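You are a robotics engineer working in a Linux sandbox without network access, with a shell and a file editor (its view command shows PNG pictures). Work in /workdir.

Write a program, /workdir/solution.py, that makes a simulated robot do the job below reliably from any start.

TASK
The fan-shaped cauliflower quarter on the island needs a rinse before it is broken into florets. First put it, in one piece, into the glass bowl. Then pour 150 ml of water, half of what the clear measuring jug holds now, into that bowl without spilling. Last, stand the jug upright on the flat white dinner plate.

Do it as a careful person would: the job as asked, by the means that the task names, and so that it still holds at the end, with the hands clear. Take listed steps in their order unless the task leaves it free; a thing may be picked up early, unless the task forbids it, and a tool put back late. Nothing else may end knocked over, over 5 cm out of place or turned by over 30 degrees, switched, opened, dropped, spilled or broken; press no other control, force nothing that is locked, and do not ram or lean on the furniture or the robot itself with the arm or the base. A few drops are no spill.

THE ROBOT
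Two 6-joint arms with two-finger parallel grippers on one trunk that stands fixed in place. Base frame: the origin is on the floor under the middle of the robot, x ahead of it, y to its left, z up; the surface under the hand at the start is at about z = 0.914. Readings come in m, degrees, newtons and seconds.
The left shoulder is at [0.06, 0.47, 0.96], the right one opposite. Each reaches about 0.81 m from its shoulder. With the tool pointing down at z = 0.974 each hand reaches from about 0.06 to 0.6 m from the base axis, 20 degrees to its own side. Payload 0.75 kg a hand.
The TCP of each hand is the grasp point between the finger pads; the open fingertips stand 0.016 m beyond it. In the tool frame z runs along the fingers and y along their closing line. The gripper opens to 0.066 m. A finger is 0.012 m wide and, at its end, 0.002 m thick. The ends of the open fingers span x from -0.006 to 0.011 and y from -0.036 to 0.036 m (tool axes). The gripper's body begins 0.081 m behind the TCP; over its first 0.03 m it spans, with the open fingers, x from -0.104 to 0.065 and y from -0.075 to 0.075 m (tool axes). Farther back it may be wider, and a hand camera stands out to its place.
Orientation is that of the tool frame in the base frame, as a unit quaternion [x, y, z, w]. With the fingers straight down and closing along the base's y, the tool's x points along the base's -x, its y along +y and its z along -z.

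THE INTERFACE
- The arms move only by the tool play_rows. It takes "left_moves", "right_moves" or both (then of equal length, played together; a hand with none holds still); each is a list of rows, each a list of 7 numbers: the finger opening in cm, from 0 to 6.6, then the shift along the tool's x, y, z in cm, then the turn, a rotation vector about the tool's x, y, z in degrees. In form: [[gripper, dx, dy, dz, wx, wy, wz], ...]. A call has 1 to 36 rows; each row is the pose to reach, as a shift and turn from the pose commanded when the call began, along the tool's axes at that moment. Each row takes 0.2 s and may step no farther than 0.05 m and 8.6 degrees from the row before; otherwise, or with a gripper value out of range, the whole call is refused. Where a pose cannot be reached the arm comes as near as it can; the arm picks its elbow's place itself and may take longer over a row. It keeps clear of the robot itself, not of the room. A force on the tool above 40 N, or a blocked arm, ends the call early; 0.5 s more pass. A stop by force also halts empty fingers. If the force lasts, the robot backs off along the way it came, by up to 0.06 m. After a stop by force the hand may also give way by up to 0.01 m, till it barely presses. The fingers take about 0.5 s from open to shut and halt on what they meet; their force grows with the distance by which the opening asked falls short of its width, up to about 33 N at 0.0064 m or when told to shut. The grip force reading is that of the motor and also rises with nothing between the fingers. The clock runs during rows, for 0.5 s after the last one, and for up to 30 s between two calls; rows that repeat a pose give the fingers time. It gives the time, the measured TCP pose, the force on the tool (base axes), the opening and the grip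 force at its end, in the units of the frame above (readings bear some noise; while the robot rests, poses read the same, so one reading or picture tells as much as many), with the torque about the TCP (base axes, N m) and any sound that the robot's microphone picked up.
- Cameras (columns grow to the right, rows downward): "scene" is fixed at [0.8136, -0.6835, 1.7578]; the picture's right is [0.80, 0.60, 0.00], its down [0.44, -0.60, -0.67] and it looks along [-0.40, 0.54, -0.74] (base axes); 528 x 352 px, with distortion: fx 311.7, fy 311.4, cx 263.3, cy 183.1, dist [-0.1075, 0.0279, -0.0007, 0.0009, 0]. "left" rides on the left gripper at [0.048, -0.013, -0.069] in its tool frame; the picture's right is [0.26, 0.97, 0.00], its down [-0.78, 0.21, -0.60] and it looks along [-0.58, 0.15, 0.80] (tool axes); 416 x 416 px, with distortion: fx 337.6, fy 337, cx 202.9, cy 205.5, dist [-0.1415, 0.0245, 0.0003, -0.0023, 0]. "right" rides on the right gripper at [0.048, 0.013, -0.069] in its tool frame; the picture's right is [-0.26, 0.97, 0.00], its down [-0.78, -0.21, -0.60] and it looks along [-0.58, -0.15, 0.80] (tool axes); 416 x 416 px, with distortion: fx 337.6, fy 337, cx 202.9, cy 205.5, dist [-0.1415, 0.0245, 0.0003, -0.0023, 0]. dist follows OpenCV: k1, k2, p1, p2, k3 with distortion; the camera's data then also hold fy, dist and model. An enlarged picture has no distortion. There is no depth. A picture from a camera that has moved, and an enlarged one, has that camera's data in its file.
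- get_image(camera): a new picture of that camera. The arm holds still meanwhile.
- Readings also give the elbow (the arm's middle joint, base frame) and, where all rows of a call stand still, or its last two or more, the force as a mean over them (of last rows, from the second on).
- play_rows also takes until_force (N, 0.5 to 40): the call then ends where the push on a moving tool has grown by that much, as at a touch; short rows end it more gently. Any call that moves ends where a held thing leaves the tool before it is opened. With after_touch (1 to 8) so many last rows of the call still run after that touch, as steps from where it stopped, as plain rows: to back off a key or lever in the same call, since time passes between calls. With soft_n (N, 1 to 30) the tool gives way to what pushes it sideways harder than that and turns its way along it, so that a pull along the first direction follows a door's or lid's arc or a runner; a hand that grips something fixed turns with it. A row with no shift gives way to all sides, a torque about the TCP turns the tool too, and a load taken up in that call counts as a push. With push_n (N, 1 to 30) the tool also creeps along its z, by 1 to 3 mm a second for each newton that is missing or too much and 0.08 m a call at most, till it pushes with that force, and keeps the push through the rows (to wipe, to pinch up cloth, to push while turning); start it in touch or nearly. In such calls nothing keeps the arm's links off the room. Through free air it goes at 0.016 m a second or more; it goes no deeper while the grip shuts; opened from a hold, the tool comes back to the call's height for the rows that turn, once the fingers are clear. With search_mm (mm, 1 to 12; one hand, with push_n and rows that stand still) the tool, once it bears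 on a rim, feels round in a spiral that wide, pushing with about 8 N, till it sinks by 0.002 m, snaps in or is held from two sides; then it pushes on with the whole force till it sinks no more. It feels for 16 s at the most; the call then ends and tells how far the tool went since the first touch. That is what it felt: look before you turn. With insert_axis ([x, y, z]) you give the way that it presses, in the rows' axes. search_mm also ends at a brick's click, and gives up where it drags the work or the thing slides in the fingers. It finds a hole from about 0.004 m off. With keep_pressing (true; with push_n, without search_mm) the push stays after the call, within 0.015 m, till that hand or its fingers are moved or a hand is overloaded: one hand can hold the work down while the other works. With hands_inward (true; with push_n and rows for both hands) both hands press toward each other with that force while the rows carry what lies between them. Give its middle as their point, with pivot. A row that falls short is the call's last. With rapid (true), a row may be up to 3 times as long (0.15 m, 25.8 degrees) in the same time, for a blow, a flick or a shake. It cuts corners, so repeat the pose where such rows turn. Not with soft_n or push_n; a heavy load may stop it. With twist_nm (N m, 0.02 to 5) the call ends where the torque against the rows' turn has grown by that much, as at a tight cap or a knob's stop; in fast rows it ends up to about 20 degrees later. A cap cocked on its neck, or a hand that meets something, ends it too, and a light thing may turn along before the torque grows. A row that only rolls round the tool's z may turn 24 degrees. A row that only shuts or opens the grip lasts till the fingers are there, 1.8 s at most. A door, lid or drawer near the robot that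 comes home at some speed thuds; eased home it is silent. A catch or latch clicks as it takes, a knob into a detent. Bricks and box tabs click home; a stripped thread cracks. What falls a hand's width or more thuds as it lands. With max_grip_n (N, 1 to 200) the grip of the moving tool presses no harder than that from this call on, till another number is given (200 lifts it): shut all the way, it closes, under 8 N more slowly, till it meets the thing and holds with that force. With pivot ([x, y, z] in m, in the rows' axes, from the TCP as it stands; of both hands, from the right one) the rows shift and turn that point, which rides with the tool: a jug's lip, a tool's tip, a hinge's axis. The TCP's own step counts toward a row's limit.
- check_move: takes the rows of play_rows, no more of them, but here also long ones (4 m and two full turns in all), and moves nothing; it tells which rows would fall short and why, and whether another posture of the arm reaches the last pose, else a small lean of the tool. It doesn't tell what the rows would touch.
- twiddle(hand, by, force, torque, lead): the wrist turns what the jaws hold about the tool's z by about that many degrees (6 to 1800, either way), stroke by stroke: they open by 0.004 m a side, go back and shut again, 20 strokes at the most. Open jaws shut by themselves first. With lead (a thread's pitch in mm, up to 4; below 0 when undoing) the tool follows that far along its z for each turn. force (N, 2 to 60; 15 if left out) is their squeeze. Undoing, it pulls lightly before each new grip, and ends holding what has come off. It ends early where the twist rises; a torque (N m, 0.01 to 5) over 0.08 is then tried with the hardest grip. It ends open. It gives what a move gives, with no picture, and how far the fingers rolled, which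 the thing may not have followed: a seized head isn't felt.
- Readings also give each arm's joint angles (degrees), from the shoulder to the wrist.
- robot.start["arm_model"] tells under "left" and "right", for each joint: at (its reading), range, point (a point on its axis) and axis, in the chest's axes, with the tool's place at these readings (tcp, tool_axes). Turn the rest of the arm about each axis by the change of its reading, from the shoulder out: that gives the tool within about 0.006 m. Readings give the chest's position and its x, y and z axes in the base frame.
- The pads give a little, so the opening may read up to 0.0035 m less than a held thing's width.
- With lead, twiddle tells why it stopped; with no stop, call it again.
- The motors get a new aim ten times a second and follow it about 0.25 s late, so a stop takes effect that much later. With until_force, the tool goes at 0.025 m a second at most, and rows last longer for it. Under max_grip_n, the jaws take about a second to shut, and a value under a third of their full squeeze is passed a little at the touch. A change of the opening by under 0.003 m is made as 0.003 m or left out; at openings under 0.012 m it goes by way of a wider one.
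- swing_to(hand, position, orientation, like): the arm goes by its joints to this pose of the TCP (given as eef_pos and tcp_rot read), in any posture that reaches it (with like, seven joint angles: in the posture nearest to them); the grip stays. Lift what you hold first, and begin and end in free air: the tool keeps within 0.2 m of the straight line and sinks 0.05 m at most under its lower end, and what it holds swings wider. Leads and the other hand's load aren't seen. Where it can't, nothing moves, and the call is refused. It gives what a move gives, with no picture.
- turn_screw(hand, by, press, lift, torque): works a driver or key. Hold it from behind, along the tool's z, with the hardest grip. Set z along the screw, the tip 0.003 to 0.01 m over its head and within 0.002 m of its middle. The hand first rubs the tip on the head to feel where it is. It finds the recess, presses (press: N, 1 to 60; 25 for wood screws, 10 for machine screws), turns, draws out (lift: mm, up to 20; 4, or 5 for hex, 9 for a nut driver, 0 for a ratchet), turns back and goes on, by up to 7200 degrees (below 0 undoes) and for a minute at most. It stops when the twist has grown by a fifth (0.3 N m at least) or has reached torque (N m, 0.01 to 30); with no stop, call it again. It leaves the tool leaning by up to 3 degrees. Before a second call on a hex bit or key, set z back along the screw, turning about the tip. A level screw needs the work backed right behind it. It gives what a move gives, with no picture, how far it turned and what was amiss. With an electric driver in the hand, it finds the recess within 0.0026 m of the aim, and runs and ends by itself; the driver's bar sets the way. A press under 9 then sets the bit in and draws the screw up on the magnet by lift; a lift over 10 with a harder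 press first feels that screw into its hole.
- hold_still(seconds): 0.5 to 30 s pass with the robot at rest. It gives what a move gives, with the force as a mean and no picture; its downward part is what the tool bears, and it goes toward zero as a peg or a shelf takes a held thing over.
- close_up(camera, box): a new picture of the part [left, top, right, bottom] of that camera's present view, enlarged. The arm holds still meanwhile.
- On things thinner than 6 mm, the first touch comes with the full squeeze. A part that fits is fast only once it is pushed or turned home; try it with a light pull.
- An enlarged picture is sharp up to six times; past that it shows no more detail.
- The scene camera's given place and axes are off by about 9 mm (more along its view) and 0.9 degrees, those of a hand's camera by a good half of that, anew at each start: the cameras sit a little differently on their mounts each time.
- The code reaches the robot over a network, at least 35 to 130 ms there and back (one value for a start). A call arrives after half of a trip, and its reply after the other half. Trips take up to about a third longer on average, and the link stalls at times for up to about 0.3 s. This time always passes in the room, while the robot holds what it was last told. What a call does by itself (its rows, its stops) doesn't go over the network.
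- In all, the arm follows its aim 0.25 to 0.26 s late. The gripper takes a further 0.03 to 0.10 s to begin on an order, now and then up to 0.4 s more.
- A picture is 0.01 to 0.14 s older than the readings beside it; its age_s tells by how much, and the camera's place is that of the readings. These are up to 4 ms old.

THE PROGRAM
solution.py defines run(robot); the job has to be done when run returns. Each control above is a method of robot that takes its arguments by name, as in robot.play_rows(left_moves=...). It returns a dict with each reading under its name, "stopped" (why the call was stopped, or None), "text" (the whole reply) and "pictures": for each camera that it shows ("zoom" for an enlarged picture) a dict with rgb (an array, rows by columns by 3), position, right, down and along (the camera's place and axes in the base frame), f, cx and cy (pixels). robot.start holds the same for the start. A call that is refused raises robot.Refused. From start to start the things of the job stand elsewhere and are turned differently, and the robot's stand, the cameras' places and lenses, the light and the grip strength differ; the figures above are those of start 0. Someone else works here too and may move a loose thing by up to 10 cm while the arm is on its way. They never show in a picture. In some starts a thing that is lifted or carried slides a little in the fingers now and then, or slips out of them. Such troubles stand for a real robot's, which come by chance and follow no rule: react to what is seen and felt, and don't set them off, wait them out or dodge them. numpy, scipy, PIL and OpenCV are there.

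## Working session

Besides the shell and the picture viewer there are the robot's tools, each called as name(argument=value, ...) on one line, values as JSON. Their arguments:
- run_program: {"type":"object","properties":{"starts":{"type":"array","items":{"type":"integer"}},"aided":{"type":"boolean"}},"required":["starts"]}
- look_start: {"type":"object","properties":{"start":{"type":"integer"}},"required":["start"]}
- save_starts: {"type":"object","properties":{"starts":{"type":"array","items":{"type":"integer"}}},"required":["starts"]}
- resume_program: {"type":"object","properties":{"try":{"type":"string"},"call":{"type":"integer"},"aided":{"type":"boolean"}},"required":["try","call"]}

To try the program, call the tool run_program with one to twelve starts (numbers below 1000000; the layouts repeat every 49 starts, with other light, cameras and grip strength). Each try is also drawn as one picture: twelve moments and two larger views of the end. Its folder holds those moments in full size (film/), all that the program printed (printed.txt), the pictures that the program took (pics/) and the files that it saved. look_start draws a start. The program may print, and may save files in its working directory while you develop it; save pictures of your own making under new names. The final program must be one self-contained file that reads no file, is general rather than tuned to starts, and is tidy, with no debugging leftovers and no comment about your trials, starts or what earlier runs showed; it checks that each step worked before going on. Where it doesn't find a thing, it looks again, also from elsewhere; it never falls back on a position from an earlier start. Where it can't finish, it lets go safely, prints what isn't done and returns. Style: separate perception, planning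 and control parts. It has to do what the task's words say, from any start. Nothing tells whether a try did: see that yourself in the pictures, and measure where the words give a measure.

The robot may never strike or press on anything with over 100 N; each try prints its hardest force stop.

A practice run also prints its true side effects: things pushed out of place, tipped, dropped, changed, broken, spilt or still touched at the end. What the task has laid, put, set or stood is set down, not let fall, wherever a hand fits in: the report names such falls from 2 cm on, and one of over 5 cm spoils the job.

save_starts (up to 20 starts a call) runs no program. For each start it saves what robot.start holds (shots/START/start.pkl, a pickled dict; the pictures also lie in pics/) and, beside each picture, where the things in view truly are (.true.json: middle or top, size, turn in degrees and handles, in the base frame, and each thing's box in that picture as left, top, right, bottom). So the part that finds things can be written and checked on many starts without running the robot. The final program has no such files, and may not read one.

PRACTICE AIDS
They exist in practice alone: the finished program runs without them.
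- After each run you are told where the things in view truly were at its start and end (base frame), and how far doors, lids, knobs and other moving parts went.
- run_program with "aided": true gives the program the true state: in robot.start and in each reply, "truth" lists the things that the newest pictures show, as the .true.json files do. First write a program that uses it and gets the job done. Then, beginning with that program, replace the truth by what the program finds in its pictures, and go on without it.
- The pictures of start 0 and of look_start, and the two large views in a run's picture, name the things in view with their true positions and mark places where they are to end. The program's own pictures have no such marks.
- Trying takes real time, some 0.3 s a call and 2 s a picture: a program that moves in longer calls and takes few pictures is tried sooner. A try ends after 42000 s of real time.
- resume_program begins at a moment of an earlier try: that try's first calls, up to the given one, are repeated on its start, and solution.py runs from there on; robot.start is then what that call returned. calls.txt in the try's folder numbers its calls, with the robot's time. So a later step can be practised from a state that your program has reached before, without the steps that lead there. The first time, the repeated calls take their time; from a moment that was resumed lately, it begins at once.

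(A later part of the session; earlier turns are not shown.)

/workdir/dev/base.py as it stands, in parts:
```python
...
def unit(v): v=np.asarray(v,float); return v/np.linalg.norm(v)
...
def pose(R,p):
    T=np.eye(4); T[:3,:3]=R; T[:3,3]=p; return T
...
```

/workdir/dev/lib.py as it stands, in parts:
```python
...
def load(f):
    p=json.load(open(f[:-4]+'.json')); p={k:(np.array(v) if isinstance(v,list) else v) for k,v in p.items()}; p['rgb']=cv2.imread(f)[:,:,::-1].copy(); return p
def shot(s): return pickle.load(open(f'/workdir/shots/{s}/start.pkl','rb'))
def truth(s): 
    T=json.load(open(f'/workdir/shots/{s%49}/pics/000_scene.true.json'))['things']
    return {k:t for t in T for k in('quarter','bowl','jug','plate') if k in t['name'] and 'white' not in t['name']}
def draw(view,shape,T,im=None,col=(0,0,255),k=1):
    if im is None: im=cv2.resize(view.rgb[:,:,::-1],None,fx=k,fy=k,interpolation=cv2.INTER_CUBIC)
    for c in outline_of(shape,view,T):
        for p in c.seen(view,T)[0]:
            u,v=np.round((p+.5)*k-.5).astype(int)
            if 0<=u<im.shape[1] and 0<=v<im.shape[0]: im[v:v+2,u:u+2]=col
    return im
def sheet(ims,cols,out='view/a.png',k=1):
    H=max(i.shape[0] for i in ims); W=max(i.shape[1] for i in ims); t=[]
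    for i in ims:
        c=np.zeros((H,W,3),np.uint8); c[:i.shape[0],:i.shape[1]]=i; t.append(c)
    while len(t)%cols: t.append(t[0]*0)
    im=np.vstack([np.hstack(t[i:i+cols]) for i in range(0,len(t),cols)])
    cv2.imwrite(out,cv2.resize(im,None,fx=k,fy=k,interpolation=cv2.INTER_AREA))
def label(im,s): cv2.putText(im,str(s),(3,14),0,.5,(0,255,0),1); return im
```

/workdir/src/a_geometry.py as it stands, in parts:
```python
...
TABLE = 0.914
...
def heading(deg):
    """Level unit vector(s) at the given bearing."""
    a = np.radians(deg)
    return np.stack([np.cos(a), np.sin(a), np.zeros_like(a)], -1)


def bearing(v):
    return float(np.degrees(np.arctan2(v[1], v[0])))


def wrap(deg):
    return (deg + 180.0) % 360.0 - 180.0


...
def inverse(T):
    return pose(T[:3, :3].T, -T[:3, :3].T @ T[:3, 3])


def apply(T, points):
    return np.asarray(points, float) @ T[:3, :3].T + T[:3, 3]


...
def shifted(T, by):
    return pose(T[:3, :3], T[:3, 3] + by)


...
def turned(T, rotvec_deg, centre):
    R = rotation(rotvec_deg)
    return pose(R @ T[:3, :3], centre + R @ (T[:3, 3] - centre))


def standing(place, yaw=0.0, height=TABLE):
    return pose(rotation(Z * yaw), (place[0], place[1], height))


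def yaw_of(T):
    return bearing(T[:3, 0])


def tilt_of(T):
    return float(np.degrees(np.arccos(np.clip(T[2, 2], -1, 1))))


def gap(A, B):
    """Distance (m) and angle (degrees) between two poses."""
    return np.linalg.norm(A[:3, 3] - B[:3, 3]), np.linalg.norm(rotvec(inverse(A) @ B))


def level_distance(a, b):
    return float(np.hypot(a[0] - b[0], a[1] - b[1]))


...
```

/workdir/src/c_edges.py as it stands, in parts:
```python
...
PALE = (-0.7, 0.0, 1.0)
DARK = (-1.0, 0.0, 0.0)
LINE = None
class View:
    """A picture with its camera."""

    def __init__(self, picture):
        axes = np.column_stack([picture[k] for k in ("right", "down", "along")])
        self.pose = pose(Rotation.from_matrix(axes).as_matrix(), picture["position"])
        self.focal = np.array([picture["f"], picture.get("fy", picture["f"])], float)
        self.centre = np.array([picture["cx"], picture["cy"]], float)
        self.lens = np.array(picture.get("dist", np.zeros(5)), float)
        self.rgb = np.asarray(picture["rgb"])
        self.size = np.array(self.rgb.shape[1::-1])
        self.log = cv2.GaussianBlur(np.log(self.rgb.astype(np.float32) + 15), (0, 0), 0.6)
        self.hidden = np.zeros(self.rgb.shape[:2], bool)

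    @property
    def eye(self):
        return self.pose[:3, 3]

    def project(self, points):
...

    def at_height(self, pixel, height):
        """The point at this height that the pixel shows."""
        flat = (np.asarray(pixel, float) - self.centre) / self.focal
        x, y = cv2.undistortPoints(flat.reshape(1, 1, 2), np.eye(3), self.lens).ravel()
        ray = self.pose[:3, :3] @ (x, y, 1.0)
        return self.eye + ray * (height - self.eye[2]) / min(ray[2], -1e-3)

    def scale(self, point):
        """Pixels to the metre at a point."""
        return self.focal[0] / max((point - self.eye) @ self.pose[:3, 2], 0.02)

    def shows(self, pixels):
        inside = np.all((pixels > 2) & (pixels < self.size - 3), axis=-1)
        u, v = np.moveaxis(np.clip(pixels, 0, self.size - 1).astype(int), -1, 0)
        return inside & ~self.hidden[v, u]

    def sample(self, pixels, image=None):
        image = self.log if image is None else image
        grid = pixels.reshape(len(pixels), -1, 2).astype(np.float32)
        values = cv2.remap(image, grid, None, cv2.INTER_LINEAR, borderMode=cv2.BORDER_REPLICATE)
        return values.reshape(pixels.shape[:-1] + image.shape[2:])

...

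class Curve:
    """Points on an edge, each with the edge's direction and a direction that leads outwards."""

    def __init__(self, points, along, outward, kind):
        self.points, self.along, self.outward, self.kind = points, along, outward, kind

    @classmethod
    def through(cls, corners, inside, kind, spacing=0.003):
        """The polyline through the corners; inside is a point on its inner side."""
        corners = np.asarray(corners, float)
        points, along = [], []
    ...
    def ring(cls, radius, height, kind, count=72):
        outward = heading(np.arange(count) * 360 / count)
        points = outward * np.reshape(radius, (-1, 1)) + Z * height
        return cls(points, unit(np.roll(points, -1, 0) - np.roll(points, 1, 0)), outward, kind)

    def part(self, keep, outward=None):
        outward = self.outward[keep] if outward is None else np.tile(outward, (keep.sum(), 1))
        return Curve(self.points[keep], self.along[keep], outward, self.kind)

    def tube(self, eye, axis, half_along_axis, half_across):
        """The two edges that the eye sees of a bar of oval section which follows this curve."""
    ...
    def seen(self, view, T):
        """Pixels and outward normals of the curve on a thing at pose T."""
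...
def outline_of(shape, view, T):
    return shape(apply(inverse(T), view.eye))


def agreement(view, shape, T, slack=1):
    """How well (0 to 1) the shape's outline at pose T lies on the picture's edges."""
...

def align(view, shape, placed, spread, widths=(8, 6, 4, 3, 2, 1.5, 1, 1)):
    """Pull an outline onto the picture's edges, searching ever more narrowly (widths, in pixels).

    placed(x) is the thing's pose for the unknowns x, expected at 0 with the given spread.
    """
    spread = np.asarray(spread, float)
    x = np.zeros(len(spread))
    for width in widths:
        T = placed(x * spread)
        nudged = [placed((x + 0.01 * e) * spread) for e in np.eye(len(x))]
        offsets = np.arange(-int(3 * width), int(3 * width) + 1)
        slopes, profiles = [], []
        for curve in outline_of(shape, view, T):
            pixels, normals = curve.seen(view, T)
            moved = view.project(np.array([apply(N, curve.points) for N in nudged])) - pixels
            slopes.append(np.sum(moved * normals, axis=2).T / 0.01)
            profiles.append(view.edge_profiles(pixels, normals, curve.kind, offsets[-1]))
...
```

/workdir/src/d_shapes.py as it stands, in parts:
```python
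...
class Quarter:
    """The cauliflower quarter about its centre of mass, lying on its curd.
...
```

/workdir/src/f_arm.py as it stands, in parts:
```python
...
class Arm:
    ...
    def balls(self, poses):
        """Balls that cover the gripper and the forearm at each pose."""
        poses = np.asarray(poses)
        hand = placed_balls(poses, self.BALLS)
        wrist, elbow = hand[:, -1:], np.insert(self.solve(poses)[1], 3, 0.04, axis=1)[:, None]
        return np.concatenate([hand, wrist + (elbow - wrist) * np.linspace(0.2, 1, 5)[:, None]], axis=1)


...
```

View /workdir/view/a.png

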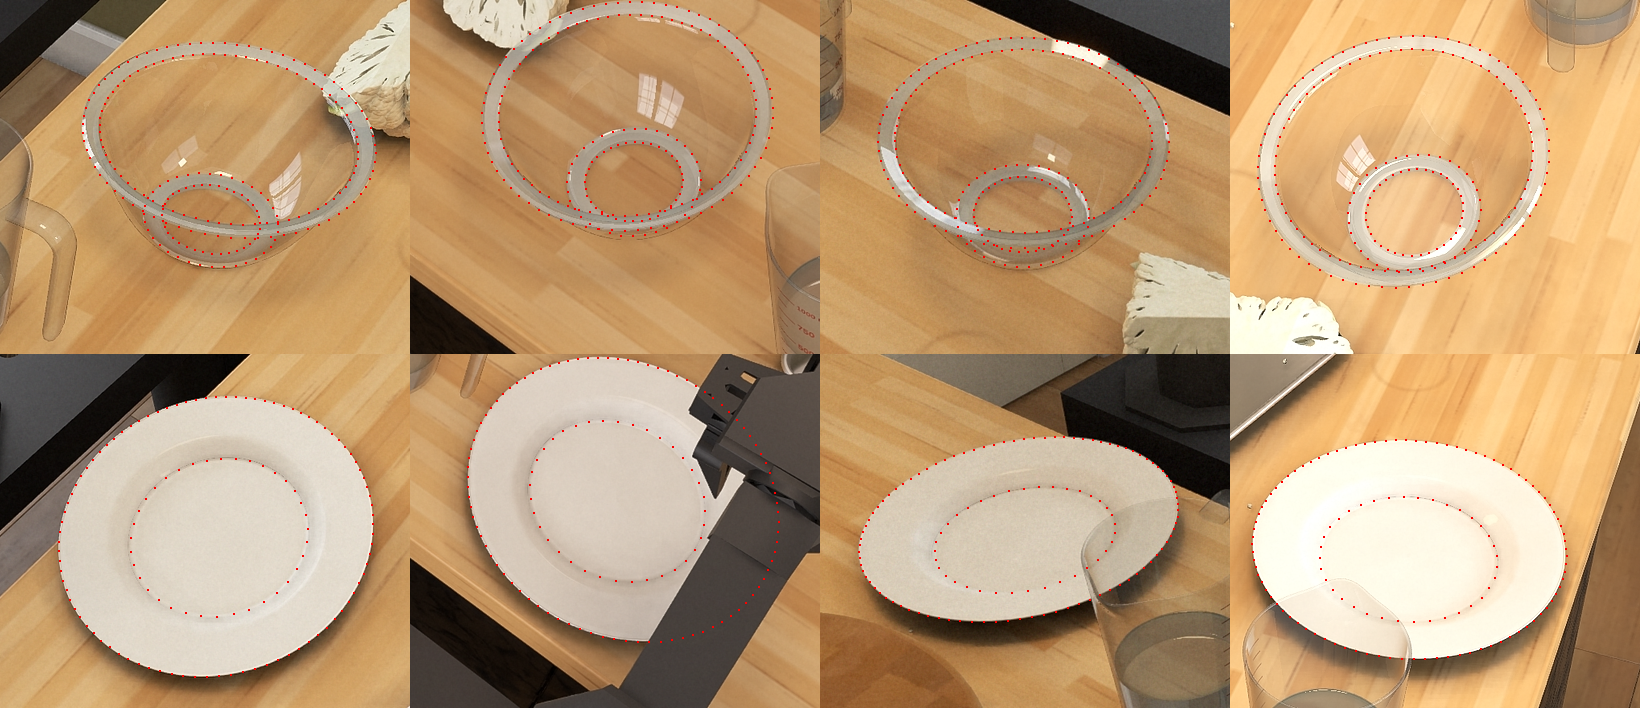

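```bash
cd /workdir; cat >> src/d_shapes.py <<'E'
class Bowl:
    """The glass bowl about the middle of its foot: a thick rim above a foot ring."""

    RIM, FOOT = Curve.ring(0.0993, 0.091, PALE), Curve.ring(0.0444, 0.0048, PALE, 36)
    SOLID = (0.075, 0.106, 0.1)
    SIZE = 0.11

    @classmethod
    def outline(cls, eye):
        return cls.RIM.tube(eye, Z, 0.0028, 0.006) + cls.FOOT.tube(eye, Z, 0.0005, 0.0068)


class Plate:
    FLOOR, FLOOR_RADIUS = 0.008, 0.077
    EDGES = [Curve.ring(0.135, 0.024, PALE, 90), Curve.ring(FLOOR_RADIUS, 0.0064, LINE, 24)]
    SOLID = (0.135, 0.135, 0.026)
    SIZE = 0.14

    @classmethod
    def outline(cls, _eye):
        return cls.EDGES


class Block:
    """The round chopping block, which only has to be kept clear of."""

    EDGES = [Curve.ring(0.2, 0.08, LINE, 120)]
    SOLID = (0.205, 0.205, 0.082)
    SIZE = 0.21

    @classmethod
    def outline(cls, _eye):
        return cls.EDGES


class Jug:
    """The measuring jug about the middle of its base, with x towards the handle."""

    FOOT, TOP, HEIGHT = 0.0517, 0.060, 0.1434
    LIP = np.array([-0.0723, 0, HEIGHT])
    HANDLE = 0.0965
    FLOOR, BORE, FLARE = 0.0024, 0.049, 0.042
    SOLID = (0.053, 0.065, 0.145)
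    SIZE = 0.1
    RIM = Curve.ring(TOP + 0.0123 * np.exp(-((np.arange(72) * 5 - 180) / 16) ** 2), HEIGHT, LINE)
    BAR = Curve.through([(TOP, 0, 0.1286)]
                        + [(0.0794 + 0.018 * np.sin(a), 0, 0.1104 + 0.018 * np.cos(a))
                           for a in np.radians(np.arange(0, 91, 15))]
                        + [(0.095, 0, 0.041)], np.zeros(3), LINE, 0.004)
    BALLS = np.array([(*(heading(a) * r + Z * z), 0.01) for a in range(0, 360, 30)
                      for r, z in ((0.042, 0.01), (0.044, 0.04), (0.046, 0.07), (0.05, 0.134))]
                     + [(0.095, 0, 0.04, 0.01), (0.095, 0, 0.08, 0.01), (-0.062, 0, 0.134, 0.01)])

    @classmethod
    def walls(cls, eye):
        base = Curve.ring(cls.FOOT, 0.001, LINE)
        slope = (cls.TOP - cls.FOOT) / cls.HEIGHT
        aside = np.degrees(np.arccos(np.clip((cls.FOOT + slope * eye[2]) / np.hypot(*eye[:2]), -1, 1)))
        flanks = [Curve.through([heading(bearing(eye) + s * aside) * (cls.FOOT + slope * z) + Z * z
                                 for z in (0, 0.115)], Z * 0.05, LINE, 0.005) for s in (-1, 1)]
        return [base.part(base.outward @ eye > 0)] + flanks

    @classmethod
    def outline(cls, eye):
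        return [cls.RIM] + cls.walls(eye) + cls.BAR.tube(eye, Y, 0.0094, 0.005)

    @classmethod
    def water(cls, eye, level):
        """The darker band that the water's side shows: its upper edge and its near lower edge."""
        top = Curve.ring(cls.BORE + cls.FLARE * (level - cls.FLOOR), level, DARK)
        near = top.outward @ unit(eye * (1, 1, 0))
        return [top.part(np.abs(near) > 0.35, Z), Curve.ring(cls.BORE, cls.FLOOR, DARK).part(near > 0.35, -Z)]

    @classmethod
    def filled(cls, level):
        return lambda eye: cls.outline(eye) + cls.water(eye, level)

    @classmethod
    def volume(cls, level, tilt=0.0):
        """Millilitres under a water surface that passes the lip's place at this height."""
        z = np.linspace(cls.FLOOR, cls.HEIGHT, 600)
        radius = cls.BORE + cls.FLARE * (z - cls.FLOOR)
        shore = cls.LIP[0] + (level - z) / max(np.tan(np.radians(tilt)), 1e-6)
        angle = np.arccos(np.clip(-shore / radius, -1, 1))
        return float(np.mean(radius ** 2 * (angle - np.sin(2 * angle) / 2)) * (z[-1] - z[0]) * 1e6)


E
python3 - <<'E'
s=open('/workdir/src/c_edges.py').read()
s=s.replace('''

class Curve:''','''
    def edge_maps(self, kind, slack):
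        """For each of 12 directions of the normal, how clearly such an edge passes within slack pixels."""
        if kind not in self.edges:
            image = self.log if kind is LINE else self.log @ np.float32(kind)[:, None]
            du, dv, duu, duv, dvv = (ndimage.gaussian_filter(image, (0.7, 0.7, 0), order=order) for order in
                                     ((0, 1, 0), (1, 0, 0), (0, 2, 0), (1, 1, 0), (2, 0, 0)))
            maps = []
            for c, s, _ in heading(np.arange(12) * 30.0).astype(np.float32):
                stroke = np.zeros((7, 7), np.float32)
                for k in np.linspace(-3, 3, 13):
                    stroke[round(3 + k * c), round(3 - k * s)] += 1 / 13
                slope = cv2.filter2D(c * du + s * dv, -1, stroke)
                if kind is LINE:
                    bend = cv2.filter2D(c * c * duu + 2 * c * s * duv + s * s * dvv, -1, stroke)
                    power = np.mean(slope ** 2 + bend ** 2, axis=2) / 0.025 ** 2
                else:
                    power = np.minimum(slope, 0) ** 2 / 0.04 ** 2
                maps.append(power / (power + 1) * ~self.hidden)
            self.edges[kind] = maps
        disc = cv2.getStructuringElement(cv2.MORPH_ELLIPSE, (2 * slack + 1,) * 2)
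        maps = np.array([cv2.dilate(m, disc) for m in self.edges[kind]])
        return maps - 0.35 * (np.roll(maps, 3, axis=0) + np.roll(maps, -3, axis=0))


class Curve:''')
s=s.replace('''        self.hidden = np.zeros(self.rgb.shape[:2], bool)
''','''        self.hidden = np.zeros(self.rgb.shape[:2], bool)
        self.edges = {}
''')
s+='''def scan(view, shape, guesses, reach, step, keep):
    """Slide each guessed pose over a level grid; the best places, well apart, come first."""
    middle = guesses[0][:3, 3]
    slack = max(1, round(0.6 * step * view.scale(middle)))
    xs, ys = (np.arange(-r, r + step / 2, step) for r in np.broadcast_to(reach, 2))
    grid = np.stack(np.broadcast_arrays(xs[:, None], ys, 0.0), -1).reshape(-1, 3)
    grid = grid[view.shows(view.project(middle + grid), margin=-20)]
    tiles = np.round(grid / 0.2) @ (1000, 1, 0)
    scores, maps = np.zeros((len(guesses), len(grid))), {}
    for (i, guess), tile in itertools.product(enumerate(guesses), np.unique(tiles)):
        shifts = grid[tiles == tile]
        T = shifted(guess, shifts.mean(axis=0))
        total = count = 0
        for curve in outline_of(shape, view, T):
            if curve.kind not in maps:
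                maps[curve.kind] = view.edge_maps(curve.kind, slack)
            normals = curve.seen(view, T)[1][::2]
            direction = np.round(np.arctan2(normals[:, 1], normals[:, 0]) * 6 / np.pi).astype(int) % 12
            pixels = view.project(apply(guess, curve.points[::2]) + shifts[:, None])
            u, v = np.moveaxis(np.clip(pixels + 0.5, 0, view.size - 1).astype(int), -1, 0)
            shown = view.shows(pixels)
            total = total + np.sum(maps[curve.kind][direction, v, u] * shown, axis=1)
            count = count + np.sum(np.where(shown, 1.0, 0.4), axis=1)
        scores[i, tiles == tile] = total / count
    found = []
    while len(found) < keep and scores.size and scores.max() > 0:
        i, j = np.unravel_index(scores.argmax(), scores.shape)
        found.append((scores[i, j], shifted(guesses[i], grid[j])))
        alike = np.array([gap(guesses[i], g)[1] < 25 for g in guesses])
        scores[np.ix_(alike, np.linalg.norm(grid - grid[j], axis=1) < 4 * step)] = 0
    return found


'''
s=s.replace('''    def shows(self, pixels):
        inside = np.all((pixels > 2) & (pixels < self.size - 3), axis=-1)
        u, v = np.moveaxis(np.clip(pixels, 0, self.size - 1).astype(int), -1, 0)
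        return inside & ~self.hidden[v, u]
''','''    def frames(self, pixels, margin=2):
        return np.all((pixels > margin) & (pixels < self.size - 1 - margin), axis=-1)

    def shows(self, pixels):
        u, v = np.moveaxis(np.clip(pixels, 0, self.size - 1).astype(int), -1, 0)
        return self.frames(pixels) & ~self.hidden[v, u]
''').replace("view.shows(view.project(middle + grid), margin=-20)","view.frames(view.project(middle + grid), -40)")
open('/workdir/src/c_edges.py','w').write(s)
E
cat > /tmp/a.py <<'E'
exec(open('dev/lib.py').read())
import time
print([round(Jug.volume(l)) for l in(.039,.0414,.0436)],[round(Jug.volume(Jug.HEIGHT,t)) for t in(55,58,60,62,64,66,68,70,75)])
V=[(View(shot(s)['pictures']['scene']),truth(s)['quarter']['centre']) for s in range(0,49,2)]
for r,z in itertools.product((.195,.205,.215),(.065,.08,.095)):
    f=lambda e:[Curve.ring(r,z,LINE,120)]; R=[]
    for v,q in V:
        a,T=scan(v,f,[standing((q[0]+.3,q[1]-.49))],.08,.005,1)[0]; R.append((a,T[0,3]-q[0],T[1,3]-q[1]))
    R=np.array(R); print(r,z,R.mean(0),R.std(0))
E
time python3 /tmp/a.py
```

```text
[285, 304, 323] [328, 263, 222, 185, 150, 118, 90, 65, 18]
0.195 0.065 [ 0.379  0.289 -0.528] [0.044 0.026 0.017]
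0.195 0.08 [ 0.404  0.288 -0.527] [0.069 0.02  0.012]
0.195 0.095 [ 0.427  0.287 -0.526] [0.074 0.016 0.017]
0.205 0.065 [ 0.44   0.293 -0.53 ] [0.073 0.019 0.014]
0.205 0.08 [ 0.434  0.292 -0.531] [0.072 0.016 0.011]
0.205 0.095 [ 0.413  0.291 -0.53 ] [0.065 0.019 0.023]
0.215 0.065 [ 0.402  0.297 -0.529] [0.062 0.02  0.02 ]
0.215 0.08 [ 0.372  0.296 -0.53 ] [0.058 0.018 0.025]
0.215 0.095 [ 0.36   0.298 -0.53 ] [0.06  0.019 0.033]
real	0m4.820s
user	0m4.108s
sys	0m0.838s
```

```bash
cd /workdir; sed -i 's/Curve.ring(0.2, 0.08, LINE, 120)/Curve.ring(0.202, 0.079, LINE, 120)/' src/d_shapes.py; cat > /tmp/a.py <<'E'
exec(open('dev/lib.py').read())
import time
mid=(.5,0); reach=(.3,.62)
def jugbody(eye): return [Curve.ring(Jug.TOP,Jug.HEIGHT,LINE,48)]+Jug.walls(eye)+Jug.water(eye,.041)
res={k:[] for k in('quarter','bowl','jug','plate','block')}; tm=dict.fromkeys(res,0)
for s in range(49):
    v=View(shot(s)['pictures']['scene']); t=truth(s); q=np.array(t['quarter']['centre'])
    for k,shape,G,step,c in(('quarter',Quarter.outline,[standing(mid,y,TABLE+.038) for y in range(0,360,30)],.008,q+(-.009,.008,0)),('bowl',Bowl.outline,[standing(mid)],.005,t['bowl']['centre']),('jug',jugbody,[standing(mid)],.005,t['jug']['centre']),('plate',Plate.outline,[standing(mid)],.005,t['plate']['centre']),('block',Block.outline,[standing((.8,0))],.005,q+(.291,-.53,0))):
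        t0=time.time(); F=scan(v,shape,G,reach,step,6); tm[k]+=time.time()-t0
        r=[i for i,(a,T) in enumerate(F) if level_distance(T[:3,3],c)<.05]
        wrong=[a for a,T in F if level_distance(T[:3,3],c)>=.05]
        res[k].append((r[0] if r else -1,F[r[0]][0] if r else 0,wrong[0] if wrong else 0))
for k,r in res.items():
    r=np.array(r); print(k,round(tm[k]/49,2),'miss',[(s,int(x)) for s,x in enumerate(r[:,0]) if x!=0],'true',np.percentile(r[:,1],[0,10,50]),'wrong',np.percentile(r[:,2],[50,90,100]))
E
time python3 /tmp/a.py
```

```text
quarter 1.9 miss [] true [0.522 0.546 0.596] wrong [0.466 0.504 0.529]
bowl 0.28 miss [] true [0.535 0.641 0.738] wrong [0.202 0.233 0.252]
jug 0.31 miss [(7, 2), (11, 1), (26, 1), (42, -1)] true [0.    0.423 0.482] wrong [0.34  0.369 0.435]
plate 0.15 miss [] true [0.514 0.717 0.74 ] wrong [0.366 0.428 0.481]
block 0.12 miss [(26, -1), (33, 5), (39, -1)] true [0.    0.346 0.457] wrong [0.32 0.35 0.4 ]
real	2m15.434s
user	2m14.885s
sys	0m0.700s
```

```bash
cd /workdir; cat > /tmp/a.py <<'E'
exec(open('dev/lib.py').read())
mid=(.5,0); reach=(.3,.62)
def jugbody(eye): return [Curve.ring(Jug.TOP,Jug.HEIGHT,LINE,48)]+Jug.walls(eye)+Jug.water(eye,.041)
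ims=[]
for s in (7,11,26,42,33,39):
    v=View(shot(s)['pictures']['scene']); im=None
    for shape,G in((jugbody,[standing(mid)]),(Block.outline,[standing((.8,0))])):
        F=scan(v,shape,G,reach,.005,2)
        for (a,T),col in zip(F,((0,0,255),(255,0,0))): im=draw(v,shape,T,im,col)
    ims.append(label(im,s))
sheet(ims,3)
E
time python3 /tmp/a.py
```

```text
real	0m3.150s
user	0m3.251s
sys	0m0.084s
```

View /workdir/view/a.png

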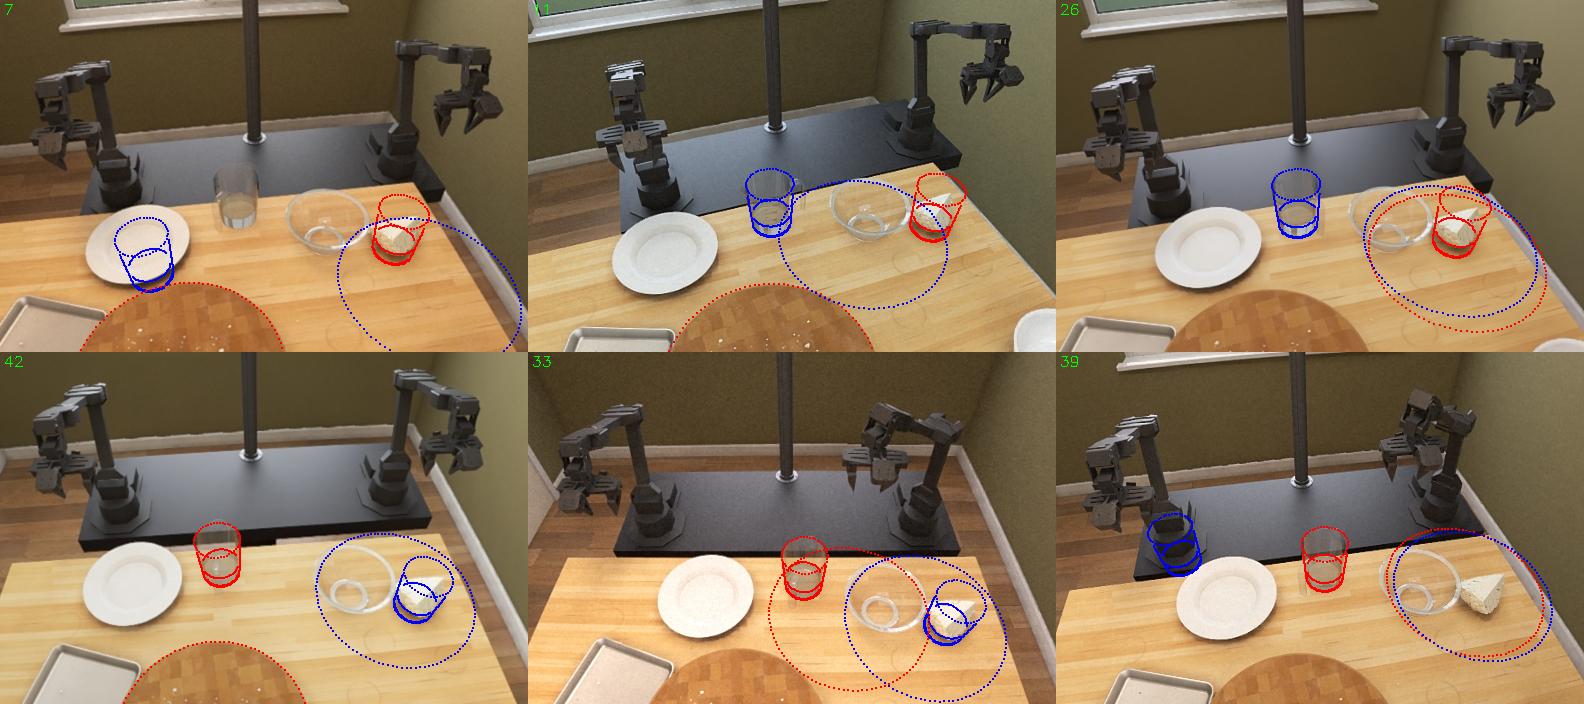

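```bash
cd /workdir
cat > src/e_find.py <<'E'
# ----------------------------------------------------------------------------
# Perception: finding things in a picture
# ----------------------------------------------------------------------------


def camera_mount_error(view, tool):
    """The correction, in the tool frame, that puts the open fingers where their camera sees them."""
    fits = [align(view, finger_outline, lambda x: tool @ pose(place=x + guess), [0.005] * 3, 10)
            for guess in itertools.product((-0.005, 0, 0.005), (-0.003, 0.003), (0,))]
    return inverse(max(fits, key=lambda T: agreement(view, finger_outline, T))) @ tool


def fit_near(view, shape, T, width=8, shift=0.02, rise=0.0, spin=15.0, lean=0.0):
    """The agreement and pose of a thing near T, seen by a camera whose place and tilt are a little off."""
    def placed(x):
        near = turned(shifted(T, x[:3]), x[3:6], T[:3, 3] + x[:3])
        skewed = turned(near, (x[6], x[7], 0), view.eye)
        return shifted(skewed, (near - skewed)[:3, 3] * (1, 1, 0))

    height, tilt = view.doubt
    fitted = align(view, shape, placed, [shift, shift, np.hypot(height, rise), lean, lean, spin, tilt, tilt], width)
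    return agreement(view, shape, fitted), fitted


def fit_around(view, shape, guesses, reach, rise=0.0, lean=0.0):
    """Like fit_near, for a thing that lies within reach of one of the guesses."""
    distance = np.linalg.norm(guesses[0][:3, 3] - view.eye)
    sway = np.hypot(np.hypot(view.doubt[0], rise), distance * np.radians(view.doubt[1]))
    heights = (0, -1.3 * sway, 1.3 * sway) if sway > 0.03 * distance else (0,)
    step = max(6 / view.scale(guesses[0][:3, 3]), reach / 16)
    found = scan(view, shape, [shifted(T, Z * h) for T in guesses for h in heights], reach, step, 6)
    starts = [T for _, T in found] + guesses[:1]
    return max((fit_near(view, shape, T, 10, rise=rise, lean=lean) for T in starts), key=lambda fit: fit[0])


def spins(T, angles):
    return [turned(T, Z * a, T[:3, 3]) for a in angles]


def water_level(view, T, low, high):
    """The agreement and height of the water's surface in the jug at T, which stands about upright."""
    eye = apply(inverse(T), view.eye)
    level = turned(T, np.degrees(np.cross(T[:3, 2], Z)), T[:3, 3])

    def surface(height):
        top = Jug.water(eye, height)[0]
        top = Curve(top.points - Z * height, top.along, top.outward, top.kind)
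        return (lambda _: [top]), pose(level[:3, :3], apply(T, Z * height))

    heights = np.arange(low, high, 0.0005)
    best = heights[np.argmax([agreement(view, *surface(h), slack=2) for h in heights])]
    shape, flat = surface(best)
    top = align(view, shape, lambda x: turned(shifted(flat, T[:3, 2] * x[0]), (x[1], x[2], 0), flat[:3, 3]),
                [0.003, 2, 2], 4)
    floor = align(view, lambda e: Jug.water(e, best)[1:], lambda x: shifted(T, T[:3, 2] * x[0]), [0.001], 2)
    return agreement(view, shape, top), float(apply(inverse(floor), top[:3, 3])[2])


def paleness(view, centre, radius):
    """The share of a level disc that shows cauliflower white instead of wood or glass."""
    points = np.vstack([centre + heading(np.arange(0, 360, 15.0)) * r for r in np.linspace(0.2, 1, 5) * radius])
    pixels = view.project(points)
    colour = view.sample(pixels[None])[0]
    wood = np.median(view.sample(view.project(centre + heading(np.arange(0, 360, 5.0)) * 0.13)[None])[0], axis=0)
    shown = view.shows(pixels)
    return np.sum(((colour - wood) @ PALE > 0.15) & shown) / max(shown.sum(), 0.5 * len(points))


E
python3 - <<'E'
s=open('/workdir/src/c_edges.py').read()
s=s.replace('''def align(view, shape, placed, spread, widths=(8, 6, 4, 3, 2, 1.5, 1, 1)):
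    """Pull an outline onto the picture's edges, searching ever more narrowly (widths, in pixels).
''','''def align(view, shape, placed, spread, widest):
    """Pull an outline onto the picture's edges, searching ever more narrowly from widest pixels down.
''').replace("    for width in widths:\n","    for width in (w for w in (12, 10, 8, 6, 4, 3, 2, 1.5, 1, 1) if w <= widest):\n")
s=s.replace('''    """A picture with its camera."""

    def __init__(self, picture):
''','''    """A picture with its camera; doubt is how far the camera's height (m) and tilt (degrees) may be off."""

    def __init__(self, picture, doubt=(0.009, 1.0)):
        self.doubt = doubt
''')
s=s.replace('''    def at_height(self, pixel, height):
        """The point at this height that the pixel shows."""
        flat = (np.asarray(pixel, float) - self.centre) / self.focal
        x, y = cv2.undistortPoints(flat.reshape(1, 1, 2), np.eye(3), self.lens).ravel()
        ray = self.pose[:3, :3] @ (x, y, 1.0)
        return self.eye + ray * (height - self.eye[2]) / min(ray[2], -1e-3)

''','''    def hide_arms(self, balls):
        """Disregard what is dark in and around the balls that cover the arms."""
        discs = np.zeros(self.hidden.shape, np.uint8)
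        for ball in balls[apply(inverse(self.pose), balls[:, :3])[:, 2] > 0.025]:
            u, v = np.clip(self.project(ball[:3]), -5000, 5000).astype(int).tolist()
            cv2.circle(discs, (u, v), int(self.scale(ball[:3]) * (ball[3] + 0.025)), 1, -1)
        dark = ndimage.binary_opening((discs > 0) & (self.log.max(axis=2) < np.log(115)), iterations=2)
        self.hidden |= ndimage.binary_dilation(dark, iterations=4)

''')
open('/workdir/src/c_edges.py','w').write(s)
E
cat > /tmp/a.py <<'E'
exec(open('dev/lib.py').read())
import time
S=(0,4,6,8,16,21,24,28,29,48); rng=np.random.default_rng(0); ims=[]
for s in S:
    t=truth(s); o=[]
    for i,(k,shape,ang) in enumerate((('quarter',Quarter.outline,range(-30,31,15)),('bowl',Bowl.outline,[0]),('jug',Jug.filled(.041),range(0,360,15)),('plate',Plate.outline,[0]))):
        v=View(load(f'runs/007_start{s}/pics/00{i+1}_zoom.png')); c=np.array(t[k]['centre'])
        if k=='jug': c=c-.012*heading(t[k]['yaw'])
        if k=='quarter': c=c+(-.009,.008,0)
        T=standing(c,0,TABLE+.038*(k=='quarter')); t0=time.time()
        a,U=fit_around(v,shape,spins(T,ang),.045); o.append((k[0],round(float(a),2),*((U-T)[:3,3]*1000).round().astype(int).tolist(),round(time.time()-t0,1)))
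        if k=='jug':
            w=water_level(v,U,.02,.065); o.append((round(wrap(yaw_of(U)-t[k]['yaw'])),round(tilt_of(U),1),round(float(w[0]),2),round(w[1]*1000,1),round(Jug.volume(w[1])))); ims.append(draw(v,Jug.filled(w[1]),U)[:,120:430])
    print(s,*o)
sheet(ims,5)
E
time python3 /tmp/a.py | tr -d "',"
```

```text
0 (q 0.62 10 0 9 0.4) (b 0.76 11 1 10 0.2) (j 0.73 2 8 2 0.5) (3 0.4 0.56 42.7 316) (p 0.85 9 2 7 0.2)
4 (q 0.52 22 4 14 0.3) (b 0.77 27 10 6 0.2) (j 0.71 34 17 -3 0.5) (0 1.1 0.54 43.8 323) (p 0.58 28 10 9 0.2)
6 (q 0.56 -2 -2 -2 0.5) (b 0.71 5 0 5 0.2) (j 0.65 4 -4 2 0.5) (2 0.2 0.69 42.0 310) (p 0.86 5 -3 5 0.2)
8 (q 0.62 19 8 1 0.4) (b 0.83 23 9 -9 0.2) (j 0.6 25 0 -22 0.6) (39 1.9 0.63 42.9 317) (p 0.85 20 9 -20 0.2)
16 (q 0.63 -7 -3 -6 0.3) (b 0.87 -6 0 -3 0.2) (j 0.7 -9 -9 -13 0.5) (0 0.6 0.58 42.8 316) (p 0.85 -7 -2 -8 0.2)
21 (q 0.59 0 -15 25 0.3) (b 0.73 3 -1 12 0.2) (j 0.72 1 8 2 0.5) (0 0.3 0.56 43.6 323) (p 0.7 -1 0 10 0.2)
24 (q 0.56 -4 10 21 0.4) (b 0.76 -3 9 23 0.2) (j 0.69 -10 13 17 0.5) (0 0.8 0.58 42.5 314) (p 0.87 -8 9 21 0.2)
28 (q 0.65 10 -13 10 0.4) (b 0.67 6 11 -1 0.2) (j 0.67 3 17 -5 0.5) (-2 0.3 0.72 42.3 312) (p 0.87 0 14 -2 0.2)
29 (q 0.61 -2 22 21 0.5) (b 0.73 6 21 11 0.2) (j 0.6 13 10 -1 0.6) (1 1.3 0.64 42.9 317) (p 0.82 3 22 8 0.2)
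48 (q 0.69 -2 7 -4 0.3) (b 0.8 2 10 5 0.2) (j 0.61 -9 -2 -4 0.5) (-4 0.3 0.57 43.5 321) (p 0.86 -1 10 7 0.2)
real	0m14.020s
user	0m13.858s
sys	0m0.280s
```

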